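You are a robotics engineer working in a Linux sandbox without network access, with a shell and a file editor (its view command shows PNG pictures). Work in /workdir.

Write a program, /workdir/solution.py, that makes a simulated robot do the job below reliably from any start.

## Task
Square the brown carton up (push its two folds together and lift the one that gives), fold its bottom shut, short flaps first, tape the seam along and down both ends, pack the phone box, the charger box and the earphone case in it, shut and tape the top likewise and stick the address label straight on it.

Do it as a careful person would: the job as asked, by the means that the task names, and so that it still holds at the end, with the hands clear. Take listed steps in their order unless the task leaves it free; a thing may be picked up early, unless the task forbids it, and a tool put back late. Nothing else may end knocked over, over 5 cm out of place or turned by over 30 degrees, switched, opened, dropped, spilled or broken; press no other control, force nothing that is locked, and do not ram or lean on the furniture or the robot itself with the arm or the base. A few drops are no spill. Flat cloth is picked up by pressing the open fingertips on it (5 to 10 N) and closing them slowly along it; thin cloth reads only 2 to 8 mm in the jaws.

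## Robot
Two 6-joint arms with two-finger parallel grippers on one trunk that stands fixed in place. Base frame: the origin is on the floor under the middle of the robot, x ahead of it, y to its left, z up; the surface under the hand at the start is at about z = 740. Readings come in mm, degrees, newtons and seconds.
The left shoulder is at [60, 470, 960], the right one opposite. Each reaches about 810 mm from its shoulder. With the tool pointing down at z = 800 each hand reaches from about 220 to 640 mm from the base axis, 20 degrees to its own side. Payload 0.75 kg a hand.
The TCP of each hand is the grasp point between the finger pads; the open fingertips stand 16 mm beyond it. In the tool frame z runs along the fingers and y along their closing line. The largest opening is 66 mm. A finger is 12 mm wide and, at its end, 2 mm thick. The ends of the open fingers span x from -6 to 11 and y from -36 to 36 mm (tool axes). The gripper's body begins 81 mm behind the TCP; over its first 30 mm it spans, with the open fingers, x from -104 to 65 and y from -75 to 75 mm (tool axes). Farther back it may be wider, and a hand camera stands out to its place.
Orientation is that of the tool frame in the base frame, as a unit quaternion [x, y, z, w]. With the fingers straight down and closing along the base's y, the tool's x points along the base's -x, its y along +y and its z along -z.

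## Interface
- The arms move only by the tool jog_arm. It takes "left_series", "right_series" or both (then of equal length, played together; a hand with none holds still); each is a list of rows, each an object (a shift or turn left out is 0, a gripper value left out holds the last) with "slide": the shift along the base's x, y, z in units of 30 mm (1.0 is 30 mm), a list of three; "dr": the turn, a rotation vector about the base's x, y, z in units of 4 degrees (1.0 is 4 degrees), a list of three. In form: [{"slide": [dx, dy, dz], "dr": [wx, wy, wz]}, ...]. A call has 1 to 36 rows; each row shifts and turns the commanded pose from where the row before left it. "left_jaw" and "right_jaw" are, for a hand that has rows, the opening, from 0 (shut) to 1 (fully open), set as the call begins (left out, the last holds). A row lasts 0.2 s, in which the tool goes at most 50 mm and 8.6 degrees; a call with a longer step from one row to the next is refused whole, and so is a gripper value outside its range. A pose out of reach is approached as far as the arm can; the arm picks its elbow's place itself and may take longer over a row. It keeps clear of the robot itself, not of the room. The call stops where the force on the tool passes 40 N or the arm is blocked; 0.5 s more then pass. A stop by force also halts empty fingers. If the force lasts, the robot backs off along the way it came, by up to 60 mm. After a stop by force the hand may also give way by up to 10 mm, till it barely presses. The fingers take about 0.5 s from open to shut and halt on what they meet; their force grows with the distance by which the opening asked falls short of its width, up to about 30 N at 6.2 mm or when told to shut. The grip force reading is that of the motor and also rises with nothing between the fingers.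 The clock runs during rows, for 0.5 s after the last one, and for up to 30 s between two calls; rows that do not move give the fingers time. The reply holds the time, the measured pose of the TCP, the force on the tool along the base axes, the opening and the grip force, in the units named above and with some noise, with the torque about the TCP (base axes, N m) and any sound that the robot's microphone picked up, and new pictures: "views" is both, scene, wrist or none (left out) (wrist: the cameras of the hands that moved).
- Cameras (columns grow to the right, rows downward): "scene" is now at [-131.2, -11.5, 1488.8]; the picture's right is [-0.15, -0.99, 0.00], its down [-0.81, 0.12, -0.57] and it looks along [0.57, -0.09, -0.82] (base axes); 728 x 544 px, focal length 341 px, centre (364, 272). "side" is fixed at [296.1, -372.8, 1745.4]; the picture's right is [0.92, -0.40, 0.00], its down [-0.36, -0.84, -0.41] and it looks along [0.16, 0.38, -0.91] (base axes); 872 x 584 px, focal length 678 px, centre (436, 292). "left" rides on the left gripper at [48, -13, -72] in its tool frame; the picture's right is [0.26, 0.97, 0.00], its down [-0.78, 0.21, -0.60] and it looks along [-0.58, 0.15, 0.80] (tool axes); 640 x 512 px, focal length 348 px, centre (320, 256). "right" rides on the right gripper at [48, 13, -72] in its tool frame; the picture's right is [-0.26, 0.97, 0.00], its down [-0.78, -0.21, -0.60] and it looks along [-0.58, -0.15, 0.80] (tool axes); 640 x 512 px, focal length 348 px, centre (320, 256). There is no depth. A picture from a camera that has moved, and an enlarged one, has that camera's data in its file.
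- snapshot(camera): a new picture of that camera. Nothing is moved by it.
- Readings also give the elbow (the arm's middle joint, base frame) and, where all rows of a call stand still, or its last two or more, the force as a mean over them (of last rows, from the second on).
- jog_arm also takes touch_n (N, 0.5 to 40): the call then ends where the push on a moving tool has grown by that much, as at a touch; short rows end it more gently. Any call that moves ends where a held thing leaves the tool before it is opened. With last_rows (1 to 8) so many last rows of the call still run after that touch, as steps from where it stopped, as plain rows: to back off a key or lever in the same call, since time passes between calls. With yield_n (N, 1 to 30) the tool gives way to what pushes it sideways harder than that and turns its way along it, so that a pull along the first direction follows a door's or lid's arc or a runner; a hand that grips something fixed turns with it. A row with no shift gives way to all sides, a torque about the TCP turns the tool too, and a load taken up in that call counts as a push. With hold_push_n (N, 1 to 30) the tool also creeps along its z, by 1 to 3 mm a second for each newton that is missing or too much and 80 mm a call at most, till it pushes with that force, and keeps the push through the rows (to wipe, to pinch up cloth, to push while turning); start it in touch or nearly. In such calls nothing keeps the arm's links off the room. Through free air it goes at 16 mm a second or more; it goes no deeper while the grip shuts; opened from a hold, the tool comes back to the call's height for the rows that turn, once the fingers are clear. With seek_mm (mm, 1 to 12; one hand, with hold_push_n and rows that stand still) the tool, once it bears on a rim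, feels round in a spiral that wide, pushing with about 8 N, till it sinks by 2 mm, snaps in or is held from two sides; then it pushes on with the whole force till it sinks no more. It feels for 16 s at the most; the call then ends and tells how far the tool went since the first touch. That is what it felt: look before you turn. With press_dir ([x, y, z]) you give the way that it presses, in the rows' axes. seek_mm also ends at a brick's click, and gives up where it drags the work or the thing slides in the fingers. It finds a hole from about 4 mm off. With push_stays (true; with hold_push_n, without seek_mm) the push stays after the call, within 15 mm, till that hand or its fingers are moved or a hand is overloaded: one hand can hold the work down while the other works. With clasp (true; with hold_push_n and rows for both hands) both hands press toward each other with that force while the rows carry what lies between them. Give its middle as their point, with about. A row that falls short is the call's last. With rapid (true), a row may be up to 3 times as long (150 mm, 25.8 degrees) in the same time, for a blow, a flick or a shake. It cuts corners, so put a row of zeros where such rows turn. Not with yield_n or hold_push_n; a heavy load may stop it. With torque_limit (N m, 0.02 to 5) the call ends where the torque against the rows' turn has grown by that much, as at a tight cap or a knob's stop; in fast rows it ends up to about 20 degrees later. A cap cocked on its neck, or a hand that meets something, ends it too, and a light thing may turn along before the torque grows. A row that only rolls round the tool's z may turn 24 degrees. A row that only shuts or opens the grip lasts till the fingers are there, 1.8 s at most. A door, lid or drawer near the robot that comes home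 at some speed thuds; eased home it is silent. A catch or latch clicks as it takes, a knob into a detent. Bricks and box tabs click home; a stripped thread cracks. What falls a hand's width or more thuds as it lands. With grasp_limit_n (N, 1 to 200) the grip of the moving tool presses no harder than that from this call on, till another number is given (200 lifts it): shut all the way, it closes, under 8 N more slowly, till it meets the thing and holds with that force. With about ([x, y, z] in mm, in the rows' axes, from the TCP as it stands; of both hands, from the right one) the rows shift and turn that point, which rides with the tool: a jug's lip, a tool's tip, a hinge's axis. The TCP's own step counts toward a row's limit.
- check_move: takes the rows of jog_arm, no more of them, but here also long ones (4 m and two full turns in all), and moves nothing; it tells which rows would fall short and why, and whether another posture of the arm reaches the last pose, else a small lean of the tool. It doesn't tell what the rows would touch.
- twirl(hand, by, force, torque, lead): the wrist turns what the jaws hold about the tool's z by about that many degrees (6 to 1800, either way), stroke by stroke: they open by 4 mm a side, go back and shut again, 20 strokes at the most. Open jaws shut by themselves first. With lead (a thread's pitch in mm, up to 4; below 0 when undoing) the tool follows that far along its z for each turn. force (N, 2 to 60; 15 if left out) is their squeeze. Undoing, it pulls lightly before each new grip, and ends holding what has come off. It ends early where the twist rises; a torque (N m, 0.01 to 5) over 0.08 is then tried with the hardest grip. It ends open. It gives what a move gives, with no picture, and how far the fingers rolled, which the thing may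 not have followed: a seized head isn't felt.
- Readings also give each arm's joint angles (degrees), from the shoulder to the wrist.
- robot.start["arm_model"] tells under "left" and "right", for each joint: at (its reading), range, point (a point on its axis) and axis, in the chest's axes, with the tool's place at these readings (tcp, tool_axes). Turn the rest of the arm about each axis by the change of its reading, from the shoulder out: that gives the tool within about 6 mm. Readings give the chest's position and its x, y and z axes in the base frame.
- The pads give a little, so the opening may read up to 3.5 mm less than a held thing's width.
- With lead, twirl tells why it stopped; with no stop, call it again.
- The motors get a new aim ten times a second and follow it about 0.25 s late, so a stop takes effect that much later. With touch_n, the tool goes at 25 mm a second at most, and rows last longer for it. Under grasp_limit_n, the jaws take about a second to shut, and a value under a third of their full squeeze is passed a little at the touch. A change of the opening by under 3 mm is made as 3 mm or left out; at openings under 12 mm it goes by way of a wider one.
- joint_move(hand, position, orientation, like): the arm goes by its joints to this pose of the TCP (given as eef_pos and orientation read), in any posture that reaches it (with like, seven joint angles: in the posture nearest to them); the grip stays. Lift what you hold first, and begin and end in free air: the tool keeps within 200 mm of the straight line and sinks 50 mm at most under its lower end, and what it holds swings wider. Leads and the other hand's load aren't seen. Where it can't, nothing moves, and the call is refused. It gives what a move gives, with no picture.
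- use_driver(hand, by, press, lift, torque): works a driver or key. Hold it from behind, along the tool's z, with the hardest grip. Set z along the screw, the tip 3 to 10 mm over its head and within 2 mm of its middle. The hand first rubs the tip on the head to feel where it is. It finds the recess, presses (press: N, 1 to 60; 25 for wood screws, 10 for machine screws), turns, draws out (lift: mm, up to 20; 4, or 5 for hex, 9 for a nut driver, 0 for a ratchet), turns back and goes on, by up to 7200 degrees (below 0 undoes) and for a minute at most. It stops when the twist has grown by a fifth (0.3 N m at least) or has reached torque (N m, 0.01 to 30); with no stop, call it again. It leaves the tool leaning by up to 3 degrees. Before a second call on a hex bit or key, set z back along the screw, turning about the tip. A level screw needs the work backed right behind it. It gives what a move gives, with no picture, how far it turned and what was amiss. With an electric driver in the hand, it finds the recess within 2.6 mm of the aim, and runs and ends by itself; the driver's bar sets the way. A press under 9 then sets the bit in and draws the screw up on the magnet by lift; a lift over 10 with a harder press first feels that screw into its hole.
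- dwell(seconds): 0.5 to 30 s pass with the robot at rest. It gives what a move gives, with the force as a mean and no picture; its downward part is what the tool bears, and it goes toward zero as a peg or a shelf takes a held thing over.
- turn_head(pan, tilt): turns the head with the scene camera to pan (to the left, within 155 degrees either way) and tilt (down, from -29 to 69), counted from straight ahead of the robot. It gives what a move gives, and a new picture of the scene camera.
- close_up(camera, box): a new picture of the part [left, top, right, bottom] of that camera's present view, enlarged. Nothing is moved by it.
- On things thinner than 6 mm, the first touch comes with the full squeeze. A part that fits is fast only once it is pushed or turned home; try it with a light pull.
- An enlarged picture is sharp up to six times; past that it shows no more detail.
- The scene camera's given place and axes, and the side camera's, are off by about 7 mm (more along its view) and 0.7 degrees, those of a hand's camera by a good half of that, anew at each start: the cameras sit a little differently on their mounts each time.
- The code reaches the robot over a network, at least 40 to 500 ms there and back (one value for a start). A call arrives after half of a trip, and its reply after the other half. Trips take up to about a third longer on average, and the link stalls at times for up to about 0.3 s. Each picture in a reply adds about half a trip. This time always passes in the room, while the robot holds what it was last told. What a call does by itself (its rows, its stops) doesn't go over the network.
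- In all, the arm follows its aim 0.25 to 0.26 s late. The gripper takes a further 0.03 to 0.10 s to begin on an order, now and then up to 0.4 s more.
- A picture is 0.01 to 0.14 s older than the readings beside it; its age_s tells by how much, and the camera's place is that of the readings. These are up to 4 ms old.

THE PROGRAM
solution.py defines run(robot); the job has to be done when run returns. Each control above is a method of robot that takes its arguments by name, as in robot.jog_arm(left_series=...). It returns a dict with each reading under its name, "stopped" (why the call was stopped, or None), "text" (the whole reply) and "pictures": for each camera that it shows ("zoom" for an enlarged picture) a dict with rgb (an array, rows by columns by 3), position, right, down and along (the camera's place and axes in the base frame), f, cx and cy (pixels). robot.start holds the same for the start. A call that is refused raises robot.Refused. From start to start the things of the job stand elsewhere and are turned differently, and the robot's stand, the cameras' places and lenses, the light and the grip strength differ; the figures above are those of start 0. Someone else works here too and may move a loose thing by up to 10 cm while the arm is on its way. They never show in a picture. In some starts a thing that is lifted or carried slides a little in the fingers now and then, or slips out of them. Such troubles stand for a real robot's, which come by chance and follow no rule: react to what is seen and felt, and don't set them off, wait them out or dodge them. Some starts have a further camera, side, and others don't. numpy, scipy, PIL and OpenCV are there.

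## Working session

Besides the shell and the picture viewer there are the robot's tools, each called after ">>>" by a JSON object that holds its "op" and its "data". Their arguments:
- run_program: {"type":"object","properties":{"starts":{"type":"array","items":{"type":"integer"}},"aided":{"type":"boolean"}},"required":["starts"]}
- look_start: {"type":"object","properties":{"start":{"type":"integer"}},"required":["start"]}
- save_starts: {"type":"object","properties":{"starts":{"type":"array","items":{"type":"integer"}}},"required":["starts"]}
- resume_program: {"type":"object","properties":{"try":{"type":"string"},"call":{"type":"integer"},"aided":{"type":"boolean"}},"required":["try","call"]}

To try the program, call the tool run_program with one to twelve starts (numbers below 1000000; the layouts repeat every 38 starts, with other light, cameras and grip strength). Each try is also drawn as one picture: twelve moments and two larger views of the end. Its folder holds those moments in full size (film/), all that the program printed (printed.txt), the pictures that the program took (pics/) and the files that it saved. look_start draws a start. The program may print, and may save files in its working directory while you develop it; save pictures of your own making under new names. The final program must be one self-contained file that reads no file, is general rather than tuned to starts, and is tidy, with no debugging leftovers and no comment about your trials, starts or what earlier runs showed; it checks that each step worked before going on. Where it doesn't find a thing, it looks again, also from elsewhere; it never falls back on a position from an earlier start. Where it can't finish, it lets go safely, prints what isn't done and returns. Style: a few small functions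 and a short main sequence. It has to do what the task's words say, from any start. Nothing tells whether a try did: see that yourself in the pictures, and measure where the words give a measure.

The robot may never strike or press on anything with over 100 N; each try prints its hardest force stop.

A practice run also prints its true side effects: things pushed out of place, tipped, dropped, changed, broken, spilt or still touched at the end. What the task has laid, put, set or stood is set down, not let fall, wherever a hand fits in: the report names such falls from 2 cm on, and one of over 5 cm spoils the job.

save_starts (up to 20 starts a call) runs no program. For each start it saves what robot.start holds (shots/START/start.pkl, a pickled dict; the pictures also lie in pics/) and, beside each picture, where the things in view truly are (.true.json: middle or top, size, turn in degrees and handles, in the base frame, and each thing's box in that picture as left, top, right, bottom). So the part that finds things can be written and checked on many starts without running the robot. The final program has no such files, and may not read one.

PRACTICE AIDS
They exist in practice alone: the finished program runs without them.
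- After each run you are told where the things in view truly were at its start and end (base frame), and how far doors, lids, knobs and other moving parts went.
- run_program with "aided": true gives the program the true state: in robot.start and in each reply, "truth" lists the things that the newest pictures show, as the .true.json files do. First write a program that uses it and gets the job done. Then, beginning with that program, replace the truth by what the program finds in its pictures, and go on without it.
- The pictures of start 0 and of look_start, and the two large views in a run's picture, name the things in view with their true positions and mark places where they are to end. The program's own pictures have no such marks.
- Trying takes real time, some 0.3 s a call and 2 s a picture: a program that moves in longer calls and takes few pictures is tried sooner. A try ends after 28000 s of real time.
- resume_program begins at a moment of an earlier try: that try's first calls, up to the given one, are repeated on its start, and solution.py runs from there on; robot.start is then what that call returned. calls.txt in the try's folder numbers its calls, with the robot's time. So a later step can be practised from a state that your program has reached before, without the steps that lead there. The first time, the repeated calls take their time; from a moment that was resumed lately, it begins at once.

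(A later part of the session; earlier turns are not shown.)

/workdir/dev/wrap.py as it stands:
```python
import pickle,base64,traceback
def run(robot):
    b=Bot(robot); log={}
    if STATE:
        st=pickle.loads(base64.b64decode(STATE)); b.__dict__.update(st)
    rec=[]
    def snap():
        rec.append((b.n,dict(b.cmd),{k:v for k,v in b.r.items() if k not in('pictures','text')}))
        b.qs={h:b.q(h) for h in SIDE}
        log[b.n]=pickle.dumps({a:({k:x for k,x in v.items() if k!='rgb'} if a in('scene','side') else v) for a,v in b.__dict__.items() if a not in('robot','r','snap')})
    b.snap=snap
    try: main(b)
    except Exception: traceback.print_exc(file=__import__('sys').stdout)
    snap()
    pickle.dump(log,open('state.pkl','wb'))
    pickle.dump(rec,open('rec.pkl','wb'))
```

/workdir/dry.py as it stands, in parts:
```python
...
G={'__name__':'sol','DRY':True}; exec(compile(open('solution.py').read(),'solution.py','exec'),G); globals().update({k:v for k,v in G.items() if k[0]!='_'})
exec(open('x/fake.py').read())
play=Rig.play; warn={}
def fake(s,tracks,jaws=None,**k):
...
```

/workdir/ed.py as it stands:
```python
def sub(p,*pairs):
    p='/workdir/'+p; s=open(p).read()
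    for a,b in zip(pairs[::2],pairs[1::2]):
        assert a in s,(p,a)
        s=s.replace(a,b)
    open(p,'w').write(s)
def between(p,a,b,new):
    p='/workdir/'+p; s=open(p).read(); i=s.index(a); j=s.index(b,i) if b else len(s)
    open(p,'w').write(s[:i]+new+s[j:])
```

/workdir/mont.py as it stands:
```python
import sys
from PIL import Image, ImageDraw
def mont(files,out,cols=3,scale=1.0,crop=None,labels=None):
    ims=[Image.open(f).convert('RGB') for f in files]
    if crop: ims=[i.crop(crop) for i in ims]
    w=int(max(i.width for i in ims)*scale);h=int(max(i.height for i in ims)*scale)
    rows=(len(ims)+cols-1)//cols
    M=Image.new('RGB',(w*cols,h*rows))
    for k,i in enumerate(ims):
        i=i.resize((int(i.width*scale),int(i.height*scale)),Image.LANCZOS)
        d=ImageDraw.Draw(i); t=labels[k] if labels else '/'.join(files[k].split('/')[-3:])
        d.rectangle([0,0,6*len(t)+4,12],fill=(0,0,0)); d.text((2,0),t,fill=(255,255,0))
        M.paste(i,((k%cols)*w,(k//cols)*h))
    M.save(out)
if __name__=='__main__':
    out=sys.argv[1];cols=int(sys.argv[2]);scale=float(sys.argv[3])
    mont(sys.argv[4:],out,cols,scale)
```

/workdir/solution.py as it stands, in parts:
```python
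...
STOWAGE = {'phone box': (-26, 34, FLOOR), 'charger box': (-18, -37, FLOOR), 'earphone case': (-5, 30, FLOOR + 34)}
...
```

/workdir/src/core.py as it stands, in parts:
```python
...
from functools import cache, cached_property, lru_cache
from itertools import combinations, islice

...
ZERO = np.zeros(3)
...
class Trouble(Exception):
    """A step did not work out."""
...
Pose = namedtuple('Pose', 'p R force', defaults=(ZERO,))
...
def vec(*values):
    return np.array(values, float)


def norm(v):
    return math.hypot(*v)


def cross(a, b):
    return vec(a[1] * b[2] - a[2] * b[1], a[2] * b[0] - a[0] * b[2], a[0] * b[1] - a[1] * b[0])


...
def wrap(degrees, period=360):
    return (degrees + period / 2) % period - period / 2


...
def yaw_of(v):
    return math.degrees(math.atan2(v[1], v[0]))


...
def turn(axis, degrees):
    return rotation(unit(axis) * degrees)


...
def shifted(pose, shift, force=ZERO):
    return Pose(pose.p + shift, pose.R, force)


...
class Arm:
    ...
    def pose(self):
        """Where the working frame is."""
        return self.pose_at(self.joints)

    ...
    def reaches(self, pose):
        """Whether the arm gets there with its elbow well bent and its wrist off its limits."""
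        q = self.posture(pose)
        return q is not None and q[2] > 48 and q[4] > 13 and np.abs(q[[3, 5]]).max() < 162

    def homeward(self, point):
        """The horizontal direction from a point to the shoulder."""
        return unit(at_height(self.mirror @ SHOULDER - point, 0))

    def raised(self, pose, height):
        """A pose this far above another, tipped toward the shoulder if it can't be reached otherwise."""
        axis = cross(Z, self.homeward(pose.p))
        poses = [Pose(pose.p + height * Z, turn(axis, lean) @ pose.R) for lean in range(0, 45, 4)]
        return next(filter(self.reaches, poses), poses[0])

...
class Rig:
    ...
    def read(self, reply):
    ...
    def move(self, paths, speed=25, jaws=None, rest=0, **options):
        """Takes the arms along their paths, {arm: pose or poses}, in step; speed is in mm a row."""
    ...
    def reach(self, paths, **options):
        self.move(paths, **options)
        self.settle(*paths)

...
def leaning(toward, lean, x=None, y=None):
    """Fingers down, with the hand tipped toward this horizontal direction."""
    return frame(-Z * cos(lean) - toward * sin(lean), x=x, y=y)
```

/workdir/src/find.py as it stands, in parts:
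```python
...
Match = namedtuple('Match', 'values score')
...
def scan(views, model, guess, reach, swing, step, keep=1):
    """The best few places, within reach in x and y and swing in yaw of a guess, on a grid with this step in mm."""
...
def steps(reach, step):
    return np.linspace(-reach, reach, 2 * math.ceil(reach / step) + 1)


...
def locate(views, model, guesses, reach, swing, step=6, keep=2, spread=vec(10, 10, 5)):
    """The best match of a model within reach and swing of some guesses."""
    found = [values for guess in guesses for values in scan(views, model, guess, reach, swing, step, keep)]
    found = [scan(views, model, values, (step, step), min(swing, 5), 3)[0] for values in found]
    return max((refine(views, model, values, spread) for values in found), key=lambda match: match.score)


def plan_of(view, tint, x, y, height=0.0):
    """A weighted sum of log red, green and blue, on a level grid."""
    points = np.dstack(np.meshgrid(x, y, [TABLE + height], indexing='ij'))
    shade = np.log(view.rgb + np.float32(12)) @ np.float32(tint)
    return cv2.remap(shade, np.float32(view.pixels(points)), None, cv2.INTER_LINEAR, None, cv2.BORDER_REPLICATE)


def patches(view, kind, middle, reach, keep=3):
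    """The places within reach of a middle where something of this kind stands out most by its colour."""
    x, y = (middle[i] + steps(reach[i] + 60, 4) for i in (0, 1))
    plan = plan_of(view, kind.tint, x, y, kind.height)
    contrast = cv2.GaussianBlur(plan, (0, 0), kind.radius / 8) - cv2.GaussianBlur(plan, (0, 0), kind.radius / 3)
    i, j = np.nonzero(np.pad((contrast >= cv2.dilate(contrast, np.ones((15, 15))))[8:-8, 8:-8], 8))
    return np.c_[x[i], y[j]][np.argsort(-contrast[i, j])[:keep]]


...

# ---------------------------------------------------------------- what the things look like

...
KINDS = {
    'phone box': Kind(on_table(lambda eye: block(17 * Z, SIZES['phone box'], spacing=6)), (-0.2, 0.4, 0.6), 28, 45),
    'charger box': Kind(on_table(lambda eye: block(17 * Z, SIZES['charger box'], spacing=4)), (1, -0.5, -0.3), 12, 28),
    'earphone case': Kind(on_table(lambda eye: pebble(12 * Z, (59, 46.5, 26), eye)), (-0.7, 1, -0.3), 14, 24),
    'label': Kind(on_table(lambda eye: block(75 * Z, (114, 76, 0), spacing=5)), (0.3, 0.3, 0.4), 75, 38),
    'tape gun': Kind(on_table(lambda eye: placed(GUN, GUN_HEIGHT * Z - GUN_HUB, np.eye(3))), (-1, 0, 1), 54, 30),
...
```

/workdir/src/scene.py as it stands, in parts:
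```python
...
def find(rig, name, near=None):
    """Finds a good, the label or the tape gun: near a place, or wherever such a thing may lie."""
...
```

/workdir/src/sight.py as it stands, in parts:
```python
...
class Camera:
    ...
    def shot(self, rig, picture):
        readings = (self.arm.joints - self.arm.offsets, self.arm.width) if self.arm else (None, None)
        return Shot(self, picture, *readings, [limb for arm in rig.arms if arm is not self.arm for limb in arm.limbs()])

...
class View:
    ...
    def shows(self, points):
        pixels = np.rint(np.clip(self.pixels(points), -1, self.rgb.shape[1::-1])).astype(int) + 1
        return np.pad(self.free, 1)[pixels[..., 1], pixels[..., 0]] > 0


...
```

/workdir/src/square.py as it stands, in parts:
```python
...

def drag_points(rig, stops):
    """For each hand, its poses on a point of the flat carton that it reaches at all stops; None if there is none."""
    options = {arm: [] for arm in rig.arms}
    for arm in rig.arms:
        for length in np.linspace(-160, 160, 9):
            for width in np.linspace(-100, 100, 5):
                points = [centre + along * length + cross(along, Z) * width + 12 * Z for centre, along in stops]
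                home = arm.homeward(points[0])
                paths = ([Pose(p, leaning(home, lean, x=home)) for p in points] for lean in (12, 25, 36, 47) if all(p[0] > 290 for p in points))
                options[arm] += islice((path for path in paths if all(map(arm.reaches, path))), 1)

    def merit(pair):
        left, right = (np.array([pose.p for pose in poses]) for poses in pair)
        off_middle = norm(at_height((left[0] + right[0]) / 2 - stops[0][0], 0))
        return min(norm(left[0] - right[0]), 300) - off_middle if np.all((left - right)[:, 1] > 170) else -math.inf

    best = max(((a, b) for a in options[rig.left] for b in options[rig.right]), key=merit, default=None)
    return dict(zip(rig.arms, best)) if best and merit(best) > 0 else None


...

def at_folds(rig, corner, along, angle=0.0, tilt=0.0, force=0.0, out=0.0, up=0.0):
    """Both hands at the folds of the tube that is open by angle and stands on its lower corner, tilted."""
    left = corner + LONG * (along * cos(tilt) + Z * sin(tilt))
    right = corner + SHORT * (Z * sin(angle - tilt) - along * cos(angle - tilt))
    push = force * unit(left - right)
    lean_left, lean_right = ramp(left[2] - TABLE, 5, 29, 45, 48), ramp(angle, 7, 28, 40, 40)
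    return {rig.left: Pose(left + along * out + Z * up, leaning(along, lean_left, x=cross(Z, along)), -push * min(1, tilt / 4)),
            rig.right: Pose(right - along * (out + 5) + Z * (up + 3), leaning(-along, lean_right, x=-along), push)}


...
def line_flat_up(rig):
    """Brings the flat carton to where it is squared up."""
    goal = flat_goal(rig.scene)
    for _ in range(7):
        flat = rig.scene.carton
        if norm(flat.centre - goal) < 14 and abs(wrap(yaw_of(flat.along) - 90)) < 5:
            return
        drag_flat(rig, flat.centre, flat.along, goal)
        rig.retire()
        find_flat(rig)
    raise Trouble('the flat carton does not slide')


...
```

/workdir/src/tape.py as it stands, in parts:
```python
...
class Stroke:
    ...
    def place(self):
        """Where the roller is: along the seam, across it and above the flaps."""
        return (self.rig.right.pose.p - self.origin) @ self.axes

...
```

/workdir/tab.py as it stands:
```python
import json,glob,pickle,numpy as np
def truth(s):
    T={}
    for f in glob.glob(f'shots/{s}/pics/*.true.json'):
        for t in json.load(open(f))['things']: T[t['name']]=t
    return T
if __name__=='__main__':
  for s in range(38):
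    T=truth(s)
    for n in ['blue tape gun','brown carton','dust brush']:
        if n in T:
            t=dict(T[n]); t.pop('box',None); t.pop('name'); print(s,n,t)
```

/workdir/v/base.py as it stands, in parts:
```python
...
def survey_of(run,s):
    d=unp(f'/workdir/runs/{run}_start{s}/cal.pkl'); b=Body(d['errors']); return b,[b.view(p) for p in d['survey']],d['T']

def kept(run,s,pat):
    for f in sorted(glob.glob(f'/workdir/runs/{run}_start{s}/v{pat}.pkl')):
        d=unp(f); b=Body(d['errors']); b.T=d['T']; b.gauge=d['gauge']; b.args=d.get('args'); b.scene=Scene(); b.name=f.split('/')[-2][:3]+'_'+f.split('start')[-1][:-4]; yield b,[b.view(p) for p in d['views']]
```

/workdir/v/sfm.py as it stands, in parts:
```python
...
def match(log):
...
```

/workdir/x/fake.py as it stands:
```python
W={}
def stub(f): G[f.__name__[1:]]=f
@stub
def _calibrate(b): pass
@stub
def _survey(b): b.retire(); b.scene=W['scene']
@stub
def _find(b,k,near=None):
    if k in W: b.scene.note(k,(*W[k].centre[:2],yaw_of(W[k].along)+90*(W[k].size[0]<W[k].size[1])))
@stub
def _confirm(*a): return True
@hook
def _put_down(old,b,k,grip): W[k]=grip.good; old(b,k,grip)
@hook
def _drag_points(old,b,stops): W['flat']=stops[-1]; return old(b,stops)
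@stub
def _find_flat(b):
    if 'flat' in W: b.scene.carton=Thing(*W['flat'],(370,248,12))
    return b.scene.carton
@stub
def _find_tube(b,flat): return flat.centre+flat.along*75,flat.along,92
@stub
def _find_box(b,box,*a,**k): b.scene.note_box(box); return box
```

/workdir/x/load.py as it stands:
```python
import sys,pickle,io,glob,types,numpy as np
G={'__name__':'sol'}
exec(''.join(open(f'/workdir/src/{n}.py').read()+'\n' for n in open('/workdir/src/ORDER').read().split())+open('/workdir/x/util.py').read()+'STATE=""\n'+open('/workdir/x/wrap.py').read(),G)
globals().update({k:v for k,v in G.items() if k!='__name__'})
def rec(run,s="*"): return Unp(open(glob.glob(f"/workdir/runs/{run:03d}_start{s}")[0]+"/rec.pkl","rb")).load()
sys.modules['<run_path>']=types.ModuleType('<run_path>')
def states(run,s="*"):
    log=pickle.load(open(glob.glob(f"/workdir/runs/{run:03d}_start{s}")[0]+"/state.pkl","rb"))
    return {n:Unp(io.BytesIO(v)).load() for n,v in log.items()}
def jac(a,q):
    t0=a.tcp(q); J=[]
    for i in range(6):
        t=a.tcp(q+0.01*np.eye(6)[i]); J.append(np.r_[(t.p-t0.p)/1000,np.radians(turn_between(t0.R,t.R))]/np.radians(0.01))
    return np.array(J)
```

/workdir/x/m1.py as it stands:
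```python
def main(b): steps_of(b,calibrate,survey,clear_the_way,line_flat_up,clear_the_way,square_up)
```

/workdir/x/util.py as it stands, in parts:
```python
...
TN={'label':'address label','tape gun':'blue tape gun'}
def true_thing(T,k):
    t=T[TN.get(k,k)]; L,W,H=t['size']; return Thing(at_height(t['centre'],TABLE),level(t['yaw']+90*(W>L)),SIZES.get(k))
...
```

```bash
cd /workdir && cat > tmp/d8.py <<'E'
import sys; sys.path.insert(0,'/workdir')
from tab import truth
T=truth(8); print(T['brown carton']); print([k for k in T])
print(T.get('brown carton back wall'))
E
python3 tmp/d8.py
```

```text
{'name': 'brown carton', 'centre': [512.0, -218.0, 742.0], 'size': [220.0, 96.0, 4.0], 'yaw': -83.0, 'tilt': 0, 'foot_top_z': [740.0, 743.0], 'box': [89, 146, 103, 178]}
['brown carton', 'phone box', 'brown carton inside', 'charger box', 'earphone case', 'address label', 'brown carton left bottom flap', 'yellow test lead', 'brown carton front bottom flap', 'label feeder', 'brown carton back bottom flap', 'white test lead', 'brown carton left wall', 'brown carton back wall', 'brown carton left top flap', 'brown carton front top flap']
{'name': 'brown carton back wall', 'centre': [529.0, -367.0, 751.0], 'moves': 'turns', 'axis': [-0.99, -0.12, 0.0], 'pivot': [542.0, -476.0, 749.0], 'now': 178.0, 'shut_open': [90.0, 0.0]}
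```

View /workdir/shots/8/pics/000_scene.png

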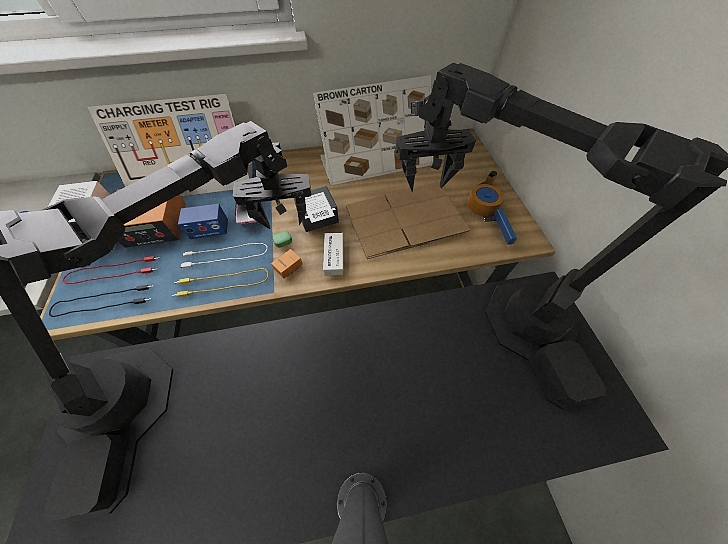

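```bash
cd /workdir && python3 - <<'E'
from ed import *
between('src/square.py','def drag_points','def at_folds','''def drag_paths(arm, stops):
    """The paths of a hand's fingertips on those points of the flat carton that it reaches at all stops."""
    paths = []
    for length, width in product(np.linspace(-160, 160, 9), np.linspace(-100, 100, 5)):
        points = [centre + along * length + cross(along, Z) * width + 12 * Z for centre, along in stops]
        home = arm.homeward(points[0])
        options = ([Pose(p, leaning(home, lean, x=home)) for p in points] for lean in (12, 25, 34, 41, 47))
        paths += islice((path for path in options if all(pose.p[0] > 290 and arm.reaches(pose) for pose in path)), 1)
    return paths


def plan_drag(rig, flat, goal):
    """Paths for both hands that take the flat carton as far toward its goal as they can; else one for the right hand."""
    def merit(paths):
        points = np.array([[pose.p for pose in path] for path in paths])
        apart = points[0] - points[-1]
        return min(norm(apart[0]), 300) - norm(points[:, 0].mean(0) - flat.centre) - 1000 * (apart[:, 1].min() < 170)

    swing = wrap(90 - yaw_of(flat.along))
    for arms, part in product((rig.arms, [rig.right]), (1, 0.7, 0.5, 0.3)):
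        stops = [(flat.centre + (goal - flat.centre) * s, turn(Z, swing * s) @ flat.along) for s in np.linspace(0, part, 6)]
        best = max(product(*(drag_paths(arm, stops) for arm in arms)), key=merit, default=None)
        if best and (len(arms) == 1 or merit(best) > 0):
            return dict(zip(arms, best))
    raise Trouble('the flat carton is out of reach')


def drag_flat(rig, paths):
    """Slides the flat carton along under the fingertips."""
    rig.swing({arm: arm.raised(path[0], 100) for arm, path in paths.items()}, jaws={arm: 0 for arm in paths})
    rig.move({arm: shifted(path[0], 12 * Z) for arm, path in paths.items()})
    rig.move({arm: shifted(path[0], ZERO, -5 * Z) for arm, path in paths.items()}, speed=8)
    rig.move({arm: [shifted(b, ZERO, 1.6 * (b.p - a.p) / max(norm(b.p - a.p), 4) - 5 * Z) for a, b in zip(path, path[1:])]
              for arm, path in paths.items()}, speed=12)
    rig.move({arm: [path[-1], arm.raised(path[-1], 100)] for arm, path in paths.items()})


''')
sub('src/square.py','drag_flat(rig, flat.centre, flat.along, goal)','drag_flat(rig, plan_drag(rig, flat, goal))')
sub('src/core.py','combinations, islice','combinations, islice, product')
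sub('x/fake.py',"def _drag_points(old,b,stops): W['flat']=stops[-1]; return old(b,stops)","def _drag_paths(old,arm,stops): W['flat']=stops[-1]; return old(arm,stops)")
E
./mk.py x/m1.py && ./dry.py 8 1 9 19
```

```text
dry 25 ok 70
dry 8 ok 84
dry 1 ok 56
dry 9 ok 42
dry 19 ok 56
```

>>> {"op": "run_program", "data": {"starts": [0], "aided": true}}

```text
start 0: the program ran to its end; ended at 287 s after 128 calls; force stops 0; side effects: none; picture: runs/107_start0/film.png
truly, at the start (base frame, mm): phone box middle [328.0, 123.0, 757.0], turned -90.0 degrees; brown carton inside top [450.0, -99.0, 818.0], turned -128.0 degrees; charger box middle [413.0, 190.0, 757.0], turned -1.0 degrees; earphone case middle [442.0, 81.0, 752.0], turned -47.0 degrees; address label middle [587.0, 176.0, 815.0], turned -54.0 degrees; brown carton back bottom flap middle [323.0, -190.0, 751.0], turned to 0.0 degrees (shut 90.0, open 0.0); brown carton back wall middle [391.0, -243.0, 751.0], turned to 178.0 degrees (shut 90.0, open 0.0); brown carton front bottom flap middle [415.0, -72.0, 742.0], turned to 0.0 degrees (shut 90.0, open 0.0); brown carton left bottom flap middle [440.0, -47.0, 748.0], turned to 0.0 degrees (shut 90.0, open 0.0); brown carton left wall middle [505.0, -98.0, 748.0], turned to 2.0 degrees (shut 90.0, open 0.0); brown carton back top flap middle [459.0, -296.0, 751.0], turned to 0.0 degrees (shut 90.0, open 0.0); brown carton front top flap middle [551.0, -178.0, 742.0], turned to 0.0 degrees (shut 90.0, open 0.0); brown carton left top flap middle [570.0, -148.0, 748.0], turned to 0.0 degrees (shut 90.0, open 0.0); yellow test lead middle [325.0, 386.0, 743.0]; label feeder middle [608.0, 192.0, 777.0], turned -54.0 degrees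; white test lead middle [430.0, 389.0, 742.0]
truly, at the end (base frame, mm): brown carton middle [438.0, -62.0, 864.0], turned 138.0 degrees; phone box middle [300.0, 153.0, 757.0], turned -90.0 degrees; brown carton inside top [388.0, -120.0, 906.0], turned 138.0 degrees; charger box middle [413.0, 190.0, 757.0], turned -1.0 degrees; earphone case middle [442.0, 81.0, 752.0], turned -47.0 degrees; address label middle [587.0, 176.0, 815.0], turned -54.0 degrees; yellow banana plug middle [303.0, 533.0, 746.0], turned 0.0 degrees; yellow banana plug middle [347.0, 533.0, 746.0], turned 0.0 degrees; white usb plug middle [408.0, 531.0, 744.0], turned 0.0 degrees; yellow test lead middle [325.0, 386.0, 743.0]; brown carton back bottom flap middle [311.0, -153.0, 950.0], turned to -4.7 degrees (shut 90.0, open 0.0); white usb plug middle [452.0, 531.0, 744.0], turned 0.0 degrees; brown carton left bottom flap middle [459.0, -181.0, 946.0], turned to 0.4 degrees (shut 90.0, open 0.0); white test lead middle [430.0, 389.0, 742.0]; blue tape gun middle [532.0, -454.0, 769.0], turned 16.0 degrees; brown carton back wall middle [313.0, -151.0, 864.0], turned to 103.5 degrees (shut 90.0, open 0.0)
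truly, parts that move: brown carton back bottom flap turns from 90 (shut) to 0 (open) degrees: 0 at the start, -19.6 to 0 on the way, -4.7 at the end; brown carton back wall turns from 90 (shut) to 0 (open) degrees: 178 at the start, 46.3 to 178 on the way, 103.5 at the end; brown carton front bottom flap turns from 90 (shut) to 0 (open) degrees: 0 at the start, 0 to 0.2 on the way, 0.2 at the end; brown carton left bottom flap turns from 90 (shut) to 0 (open) degrees: 0 at the start, 0 to 0.4 on the way, 0.4 at the end; brown carton left wall turns from 90 (shut) to 0 (open) degrees: 2 at the start, 2 to 133.7 on the way, 76.5 at the end; brown carton back top flap turns from 90 (shut) to 0 (open) degrees: 0 at the start, 0 to 0 on the way, 0 at the end; brown carton front top flap turns from 90 (shut) to 0 (open) degrees: 0 at the start, 0 to 0.2 on the way, 0.1 at the end; brown carton left top flap turns from 90 (shut) to 0 (open) degrees: 0 at the start, 0 to 0 on the way, 0 at the end
== 0 calibrate 0s
== 49 survey 88s
gauge [11 -10 0]
54 find earphone case [-10 98 45] 37 1
55 find label [1 -8 -1] 63 1
56 find tape gun [-19 -4 -2] 58 1
57 flat [440 -198] 50 38 e [-9 -4] -2
== 57 clear_the_way 99s
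59 confirm phon l True [0 4 -2] 38
63 confirm phon l True [0 5 -1] 27
== 80 line_flat_up 150s
87 flat [381 -163] 89 32 e [-7 -1] -2
== 87 clear_the_way 170s
== 87 square_up 170s
112 tube [387 -90] 89 88 35 true [394 -87] 91 88
128 box [380 -118] 136 -13 [-2 -3 1 0] 36 e [-6 -2] -2 th 76 [-2 1 1 0]
```

View /workdir/runs/107_start0/film.png

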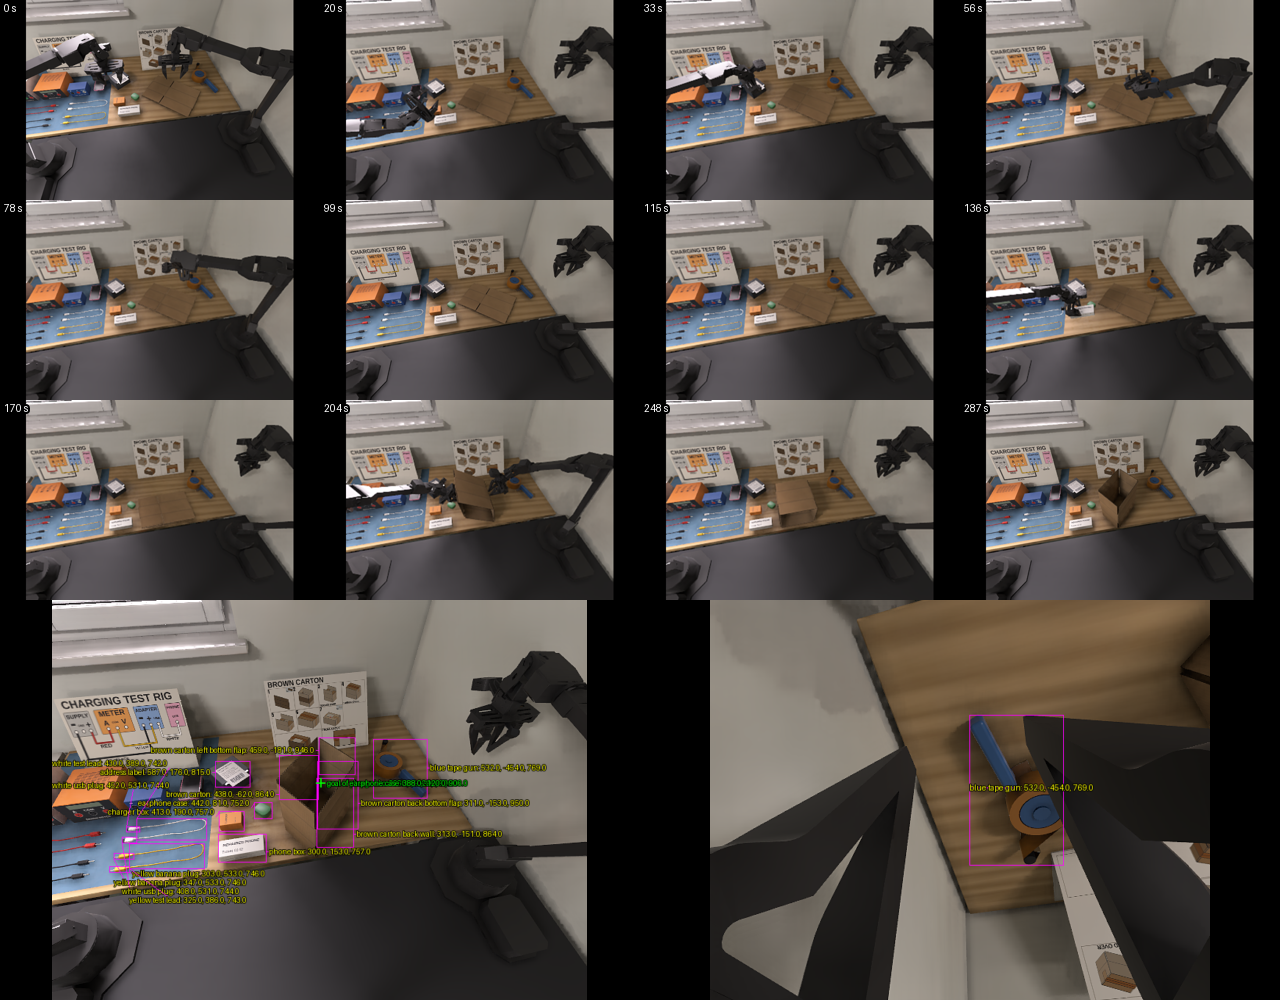

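```bash
cd /workdir && ls runs/107_start0/*.pkl && cat v/base.py && cat z.sh
```

```text
runs/107_start0/rec.pkl
runs/107_start0/state.pkl
runs/107_start0/v054_earp.pkl
runs/107_start0/v055_labe.pkl
runs/107_start0/v056_tape.pkl
runs/107_start0/v059_cphon.pkl
runs/107_start0/v063_cphon.pkl
runs/107_start0/v112_tube.pkl
runs/107_start0/v128_box.pkl
exec(open('/workdir/x/load.py').read())
import json,time
np.set_printoptions(precision=2)
class Body:
    def __init__(s,errors=None):
        s.left,s.right=s.arms=Arm('left'),Arm('right'); s.head=Camera('scene'); s.cams={c.name:c for c in(s.head,s.left.camera,s.right.camera)}
        for a in s.arms: a.joints=a.goal=np.zeros(6); a.width=66
        for k,e in (errors or {}).items():
            s.cams[k].errors=e
            if s.cams[k].arm: s.cams[k].arm.offsets=e[6:]
    def view(s,p): return View(Shot(s.cams[p['cam']],dict(p,rgb=cv2.imdecode(p['rgb'],1) if p['rgb'].ndim<3 else p['rgb']),p['joints'],p['width'],p.get('limbs',[])))
def unp(f): return Unp(open(f,'rb')).load()
def tile(ims,cols,name='a',scale=1):
    h=max(i.shape[0] for i in ims); w=max(i.shape[1] for i in ims); M=np.zeros((h*-(-len(ims)//cols),w*cols,3),np.uint8)
    for k,i in enumerate(ims): M[k//cols*h:][:i.shape[0],k%cols*w:][:,:i.shape[1]]=i if i.ndim==3 else i[...,None]
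    cv2.imwrite(f'/workdir/tmp/{name}.png',cv2.resize(M[...,::-1],None,fx=scale,fy=scale,interpolation=cv2.INTER_AREA))
def draw(v,shapes,gamma=.7,crop=None,size=None):
    im=(255*(v.rgb/255.)**gamma).astype(np.uint8); k=1; o=np.zeros(2)
    if crop is not None:
        c=v.pixels(crop[0]); h=crop[1]*v.f/norm(crop[0]-v.p); k=size/2/h; o=size/2-k*c
        im=cv2.warpAffine(im,np.c_[np.eye(2)*k,o],(size,size),flags=cv2.INTER_CUBIC)
    for sh,col in zip(shapes,[(255,0,0),(0,255,255),(255,0,255),(0,255,0),(255,255,0),(0,0,255)]*3):
        if not isinstance(sh,Shape): sh=sh[0](sh[1],v.p)
        for u in v.pixels(sh.points[in_sight(v,sh)])*k+o:
            if abs(u).max()<3000: cv2.circle(im,tuple((u*16).round().astype(int)),16,col,-1,cv2.LINE_AA,4)
    return im
def survey_of(run,s):
    d=unp(f'/workdir/runs/{run}_start{s}/cal.pkl'); b=Body(d['errors']); return b,[b.view(p) for p in d['survey']],d['T']

def kept(run,s,pat):
    for f in sorted(glob.glob(f'/workdir/runs/{run}_start{s}/v{pat}.pkl')):
        d=unp(f); b=Body(d['errors']); b.T=d['T']; b.gauge=d['gauge']; b.args=d.get('args'); b.scene=Scene(); b.name=f.split('/')[-2][:3]+'_'+f.split('start')[-1][:-4]; yield b,[b.view(p) for p in d['views']]
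#!/bin/bash
# z.sh cols scale [regex] [lastN]: montage of the last run's pictures
cd /workdir; d=${RUN:-$(ls -d runs/* | tail -1)}; rm -f tmp/a.png
f=$(ls $d/pics/*.png 2>/dev/null | grep -E "${3:-zoom}" | grep -v /000_ | tail -n ${4:-100})
[ -z "$f" ] && f=$(ls $d/film/*.png | tail -n 3)
python3 mont.py tmp/a.png $1 $2 $f
```

```bash
cd /workdir && cat > v/col.py <<'E'
exec(open('/workdir/v/base.py').read())
sets=[(s,)+survey_of(106,s) for s in (8,37,22,28,6,13,2,15)]+[(0,b,vs,b.T) for b,vs in kept(107,0,'054*')]
for s,b,vs,T in sets:
    v=max(vs,key=lambda v:v.shows(vec(450,0,750)[None])[0]*v.f if v.shot.camera.name=='scene' else 0)
    out=[]
    for k in STOWAGE:
        kind=KINDS[k]; x,y=450+steps(280,4),10+steps(350,4); plan=plan_of(v,kind.tint,x,y,kind.height)
        c=cv2.GaussianBlur(plan,(0,0),kind.radius/8)-cv2.GaussianBlur(plan,(0,0),kind.radius/3)
        g=true_thing(T,k).centre; d=np.hypot(x[:,None]-g[0],y-g[1])
        o=[c[np.hypot(x[:,None]-h[0],y-h[1])<14].max() for j in list(STOWAGE)+['label'] if j!=k for h in [true_thing(T,j).centre] if h[0]<720]
        out+=[k[:4],round(c[d<14].max()*100),round(c[d>70].max()*100),round(max(o)*100)]
    print(s,*out)
E
python3 v/col.py
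```

```text
8 phon 34 41 22 char 22 24 -1 earp 16 7 1
37 phon 37 51 32 char 15 21 -2 earp 17 7 1
22 phon 37 57 44 char 26 19 4 earp 25 7 2
28 phon 17 41 32 char 17 18 2 earp 21 6 1
6 phon 28 49 34 char 18 17 -1 earp 17 6 2
13 phon 37 50 39 char 19 21 5 earp 17 6 1
2 phon 28 43 35 char 19 26 6 earp 22 7 1
15 phon 27 53 34 char 19 17 -3 earp 21 7 3
0 phon 36 52 29 char 20 19 -1 earp 20 8 1
```

```bash
cd /workdir && python3 - <<'E'
from ed import *
between('src/find.py','def patches(','# ---------------------------------------------------------------- what the things','''def contrasts(view, kind, middle, reach):
    """The places within reach of a middle, and by how much the colour of this kind of thing stands out at each."""
    x, y = (middle[i] + steps(reach[i] + 60, 4) for i in (0, 1))
    plan = plan_of(view, kind.tint, x, y, kind.height)
    contrast = cv2.GaussianBlur(plan, (0, 0), kind.radius / 8) - cv2.GaussianBlur(plan, (0, 0), kind.radius / 3)
    return np.dstack(np.meshgrid(x, y, indexing='ij'))[12:-12, 12:-12], contrast[12:-12, 12:-12]


def search(views, kind, guess, reach, swing):
    """The best match in outline and colour of a kind of thing, among the places that either points to."""
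    def match_near(place):
        values, score = locate(views, kind.model, [vec(*place[:2], guess[2])], (45, 45), swing, 5)
        return Match(values, score * np.clip(max(contrasts(view, kind, values, (0, 0))[1].max() for view in views) / 0.13, 0, 1))

    places, contrast = contrasts(views[0], kind, guess, reach)
    peaks = contrast >= cv2.dilate(contrast, np.ones((15, 15)))
    places = [*places[peaks][np.argsort(-contrast[peaks])[:3]], *scan(views, kind.model, guess, reach, swing, 8, 3)]
    return max(map(match_near, places), key=lambda match: match.score)


''')
E
cat v/sv.py
```

```text
exec(open('/workdir/v/base.py').read())
SS=[8,37,22,28,6,13,2,15]
for s in SS:
    b,V,T=survey_of(106,s); sc=true_scene(T); out=[]; t=time.time()
    jobs=[(k,V[1],vec(470,80,0),(210,200),90,(*sc.goods[k].centre[:2],yaw_of(sc.goods[k].along))) for k in sc.goods]
    jobs+=[('label',V[1],vec(600,110,0),(130,160),50,(*sc.feeder[1].centre[:2],yaw_of(sc.feeder[1].along)))]
    for k,v,g,r,sw,true in jobs:
        m=search([v],KINDS[k],g,r,sw)
        e=m.values-true; e[2]=wrap(e[2],180)
        out.append(f'{k[:4]} {e.round().astype(int)} {m.score*100:.0f}')
    print(s,*out,f'{time.time()-t:.0f}s')
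```

```bash
cd /workdir && cat x/load.py && cat > v/sv.py <<'E'
exec(open('/workdir/v/base.py').read())
sets=[(s,)+survey_of(106,s) for s in (8,37,22,28,6,13,2,15)]
sets=[(s,{k:V[2 if k=='tape gun' else 1] for k in KINDS},T) for s,b,V,T in sets]
sets+=[(0,{k:vs[0] for k,(b,vs) in zip(list(KINDS)[2:],kept(107,0,'05[456]*'))},next(kept(107,0,'056*'))[0].T)]
for s,V,T in sets:
    out=[]; t=time.time()
    for k,v in V.items():
        middle, reach, swing = {'label': ((610, 110), (170, 200), 50), 'tape gun': ((520, -500), (170, 170), 50)}.get(k, ((450, 10), (220, 290), 90))
        m=search([v],KINDS[k],vec(*middle,0),reach,swing)
        if TN.get(k,k) not in T: e=m.values
        else: g=true_thing(T,k); e=m.values-(*(g.centre+(k=='tape gun')*turn(Z,yaw_of(g.along))@vec(36.3,9.2,0))[:2],yaw_of(g.along)); e[2]=wrap(e[2],180)
        out.append(f'{k[:4]} {e.round().astype(int)} {m.score*100:.0f}/{contrasts(v,KINDS[k],m.values,(0,0))[1].max()*100:.0f}')
    print(s,*out,f'{time.time()-t:.0f}s')
E
python3 v/sv.py
```

```text
import sys,pickle,io,glob,types,numpy as np
G={'__name__':'sol'}
exec(''.join(open(f'/workdir/src/{n}.py').read()+'\n' for n in open('/workdir/src/ORDER').read().split())+open('/workdir/x/util.py').read()+'STATE=""\n'+open('/workdir/x/wrap.py').read(),G)
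globals().update({k:v for k,v in G.items() if k!='__name__'})
def rec(run,s="*"): return Unp(open(glob.glob(f"/workdir/runs/{run:03d}_start{s}")[0]+"/rec.pkl","rb")).load()
sys.modules['<run_path>']=types.ModuleType('<run_path>')
def states(run,s="*"):
    log=pickle.load(open(glob.glob(f"/workdir/runs/{run:03d}_start{s}")[0]+"/state.pkl","rb"))
    return {n:Unp(io.BytesIO(v)).load() for n,v in log.items()}
def jac(a,q):
    t0=a.tcp(q); J=[]
    for i in range(6):
        t=a.tcp(q+0.01*np.eye(6)[i]); J.append(np.r_[(t.p-t0.p)/1000,np.radians(turn_between(t0.R,t.R))]/np.radians(0.01))
    return np.array(J)Traceback (most recent call last):
  File "/workdir/v/sv.py", line 9, in <module>
    m=search([v],KINDS[k],vec(*middle,0),reach,swing)
  File "<string>", line 812, in search
  File "<string>", line 806, in match_near
  File "<string>", line 785, in locate
  File "<string>", line 785, in <genexpr>
  File "<string>", line 1767, in <lambda>
  File "<string>", line 1771, in _refine
IndexError: list index out of range
```

```bash
cd /workdir && sed -i "s/^G={'__name__':'sol'}/G={'__name__':'sol','DRY':1}/" x/load.py && python3 v/sv.py
```

```text
8 phon [ 1 -1  0] 49/19 char [ 0 -2  0] 52/20 earp [ 1 -1  0] 38/16 labe [ 1 -1  0] 57/32 tape [-76 -14  57] 1/8 12s
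37 phon [3 4 0] 50/25 char [3 3 0] 46/13 earp [4 3 0] 40/17 labe [4 4 0] 49/29 tape [-115   -1   49] 2/15 11s
22 phon [-4 -4  0] 49/22 char [-4 -6  0] 52/20 earp [-5 -5 -1] 36/25 labe [-5 -7 -1] 57/37 tape [213 191 -32] 6/19 10s
28 phon [-1 -2  0] 44/15 char [-2 -2  0] 44/16 earp [-3 -1  3] 43/21 labe [-4 -2  0] 59/29 tape [-3  1  0] 42/96 9s
6 phon [ 3 -1  0] 53/13 char [ 3 -1  0] 51/17 earp [ 3 -1  0] 47/16 labe [ 3 -1  0] 55/31 tape [ 5 -1 -1] 44/93 10s
13 phon [ 0 -4  0] 52/26 char [ 1 -4  0] 50/17 earp [ 0 -5  4] 41/17 labe [ 0 -7 -1] 57/28 tape [-7 -5 -1] 43/97 12s
2 phon [-3 -2 -1] 53/17 char [-3 -1  1] 55/17 earp [-2 -1  1] 40/22 labe [-3 -1  0] 63/30 tape [-3 -1  0] 45/87 10s
15 phon [ 5 -1  0] 51/21 char [ 6  0 -1] 57/17 earp [ 5 -1  1] 51/21 labe [ 6 -1 -1] 57/29 tape [ 5 -1 -1] 45/91 12s
0 earp [  9 -14  -4] 36/21 labe [ 12 -19  -1] 63/33 tape [ -7 -15  -2] 58/90 10s
```

```bash
cd /workdir && sed -i 's/contrasts(view, kind, values, (0, 0))\[1\].max() for view in views) \/ 0.13/contrasts(view, kind, values, (8, 8))[1].max() for view in views) \/ 0.12/' src/find.py && tail -n 30 x/a2.py x/g1.py x/g2.py x/g3.py x/g4.py x/l1.py x/f2.py x/k1.py; grep -n "def calib_gun" -A12 dev/util_old.py
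```

```text
==> x/a2.py <==
END='bottom'
def main(b):
    prelude(b)
    c,a=lay_flat(b)
    squeeze_open(b,c,a); b.carton('squared')
    stand_on_top_flaps(b,*true_base(b),spot(b)); b.call('snapshot',camera='scene'); flaps(b,'S1')
    c,t,w=true_box(b); fold_short_flaps(b,Box(at_height(c,912),t)); b.zoom(c+170*Z,200)

==> x/g1.py <==
END='top'
def main(b):
    for name in STOWAGE:
        box=open_box(b); sc=true_scene(b.T); good=sc.goods[name]
        r=packing_grip(b,good,sc)
        if not r: print('no grip',name,good); break
        arm,grip=r; print(name,arm.name,grip.p,grip.R[:,2])
        take(b,arm,good,grip)
        stow(b,arm,box,name,good,grip)
        b.retire()
    b.call('snapshot',camera='scene'); b.zoom(box.top,200); b.zoom(box.top,200,'side')

==> x/g2.py <==
END='top'
def main(b):
    L,R=b.arms
    for name in list(STOWAGE)[:2]:
        box=open_box(b); sc=true_scene(b.T)
        grip=packing_grip(b,sc.goods[name],sc.feeder+b.obstacles,(20,))
        take(b,grip); stow(b,grip,box,name)
    b.retire()
    for side in (0,180):
        box=open_box(b); goal=Box(at_height(packing_spot(sc),838),SEAM)
        break_crease(b,box,goal,side)
    fold_short_flaps(b,open_box(b),(142,125))
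    tuck_short_flap(b,open_box(b))
    fold_long_flaps(b,open_box(b))
    b.retire(); b.call('snapshot',camera='scene'); b.zoom(box.top,200)

==> x/g3.py <==
END='top'
def main(b):
    L,R=b.arms
    box=open_box(b); b.dev['box']=box
    shut_packed(b,box)
    b.obstacles=[]; hold_shut(b,box)

==> x/g4.py <==
END='top'
def main(b):
    L,R=b.arms; b.dev['hear']=0
    b.call('snapshot',camera='scene'); box=the_box(b,838,102)
    tape_seam(b,box,true_scene(b.T).gun)
    b.retire(); b.call('snapshot',camera='scene'); flaps(b,'end',END); b.zoom(box.top,170); b.zoom(box.top,170,'side'); b.zoom(tv(b.T['address label']['centre']),110)

==> x/l1.py <==
END='top'
def main(b):
    box=the_box(b,838,102); l=b.T['address label']; lab=Thing(at_height(l['centre'],TABLE),level(l['yaw']+90),(114,76,75))
    stick_label(b,take_label(b,lab,box),box)

==> x/f2.py <==
END='bottom'
def main(b):
    box=the_box(b); w=np.cross(Z,box.along)
    for i in range(7):
        b.move({arm:shifted(arm.target,w*arm.side*7+Z*(4 if i<2 else 0),w*arm.side*min(3,max(0,i-1))) for arm in b.arms},speed=7); flaps(b,i,END)
        if i in (3,6): b.zoom(box.top+30*Z,200)
    b.zoom(box.top+30*Z,200,'side')

==> x/k1.py <==
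END='bottom'
def main(b):
    c,a=true_flat(b); P={}
    for arm in b.arms:
        p=c+a*arm.side*120+vec(-30,0,8); h=arm.homeward(p); d=turn(Z,35*arm.side)@h; P[arm]=Pose(p,leaning(d,35,x=d))
    b.swing({k:shifted(v,60*Z) for k,v in P.items()},jaws={b.left:0,b.right:0})
    b.move(P,speed=12)
    for f in [(0,0,-k) for k in (3,6,9,12,14)]+[(0,4,-13),(0,8,-13),(0,0,-13),(0,-4,-13),(0,-8,-13),(0,0,-13),(3,0,-13),(6,0,-13),(0,0,-13),(-3,0,-13),(-6,0,-13),(0,0,-13),(0,0,-9),(0,0,-6),(0,0,-3),(0,0,0)]:
        b.move({k:shifted(v,ZERO,vec(*f)*vec(1,k.side,1)) for k,v in P.items()},rest=3)
    b.move({k:shifted(v,60*Z) for k,v in P.items()})
61:def calib_gun(b):
62-    if 'DRY' in globals(): return
63-    h=b.right; g=true_gun(b,h.pose.R); tcp=h.tcp(h.joints); old=h.work
64-    h.work=Pose(tcp.R.T@(g.p-tcp.p),tcp.R.T@g.R); pr('calib',h.work.p-old.p,turn_between(old.R,h.work.R))
65-def gsee(b,tag,box,end='bottom'):
66-    h=b.right; g=true_gun(b,h.pose.R); t=box.along; B=np.c_[t,np.cross(Z,t),Z]; c,t2,_=true_box(b)
67-    pr(b.n,tag,'r',(B.T@(g.p-box.top-2*Z)).round(),'ax',(B.T@g.R[:,2]*57.3).round()[[0,2]],'al',round(yaw_of((-g.R[2,0],-g.R[:,0]@t))),'e',(B.T@(g.p-h.pose.p)).round(),'lag',(B.T@h.lag()).round(),'box',(B.T@(c-box.top))[:2].round(),' '.join(b.dev.pop('news',[])))
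68-def pr(*a): print(' '.join(' '.join(str(int(v)) for v in x).join('[]') if isinstance(x,np.ndarray) else str(x) for x in a))
69-def fsee(b,tag):
70-    c=b.T['brown carton']; pr(b.n,tag,tv(c['centre']),c['yaw'],c['tilt'],'in',tv(b.T['inside']['top']),*[x for a in b.arms for x in (a.name[0],a.lag().round(),b.F(a).round(),round(a.width))])
71-def psee(b,tag,name,box,arm):
72-    g=b.T[name]; c,t,w=true_box(b); B=np.c_[t,-w,Z]
73-    pr(b.n,tag,name[:5],B.T@(tv(g['centre'])-c+TABLE*Z),'tilt',g['tilt'],'box',(B.T@(c-box.top))[:2].round(),round(yaw_of(t)),'LRFB',[round(b.T[f'{h} top flap']['now']) for h in('left','right','front','back')],'lag',(B.T@arm.lag()).round(),round(arm.width))
```

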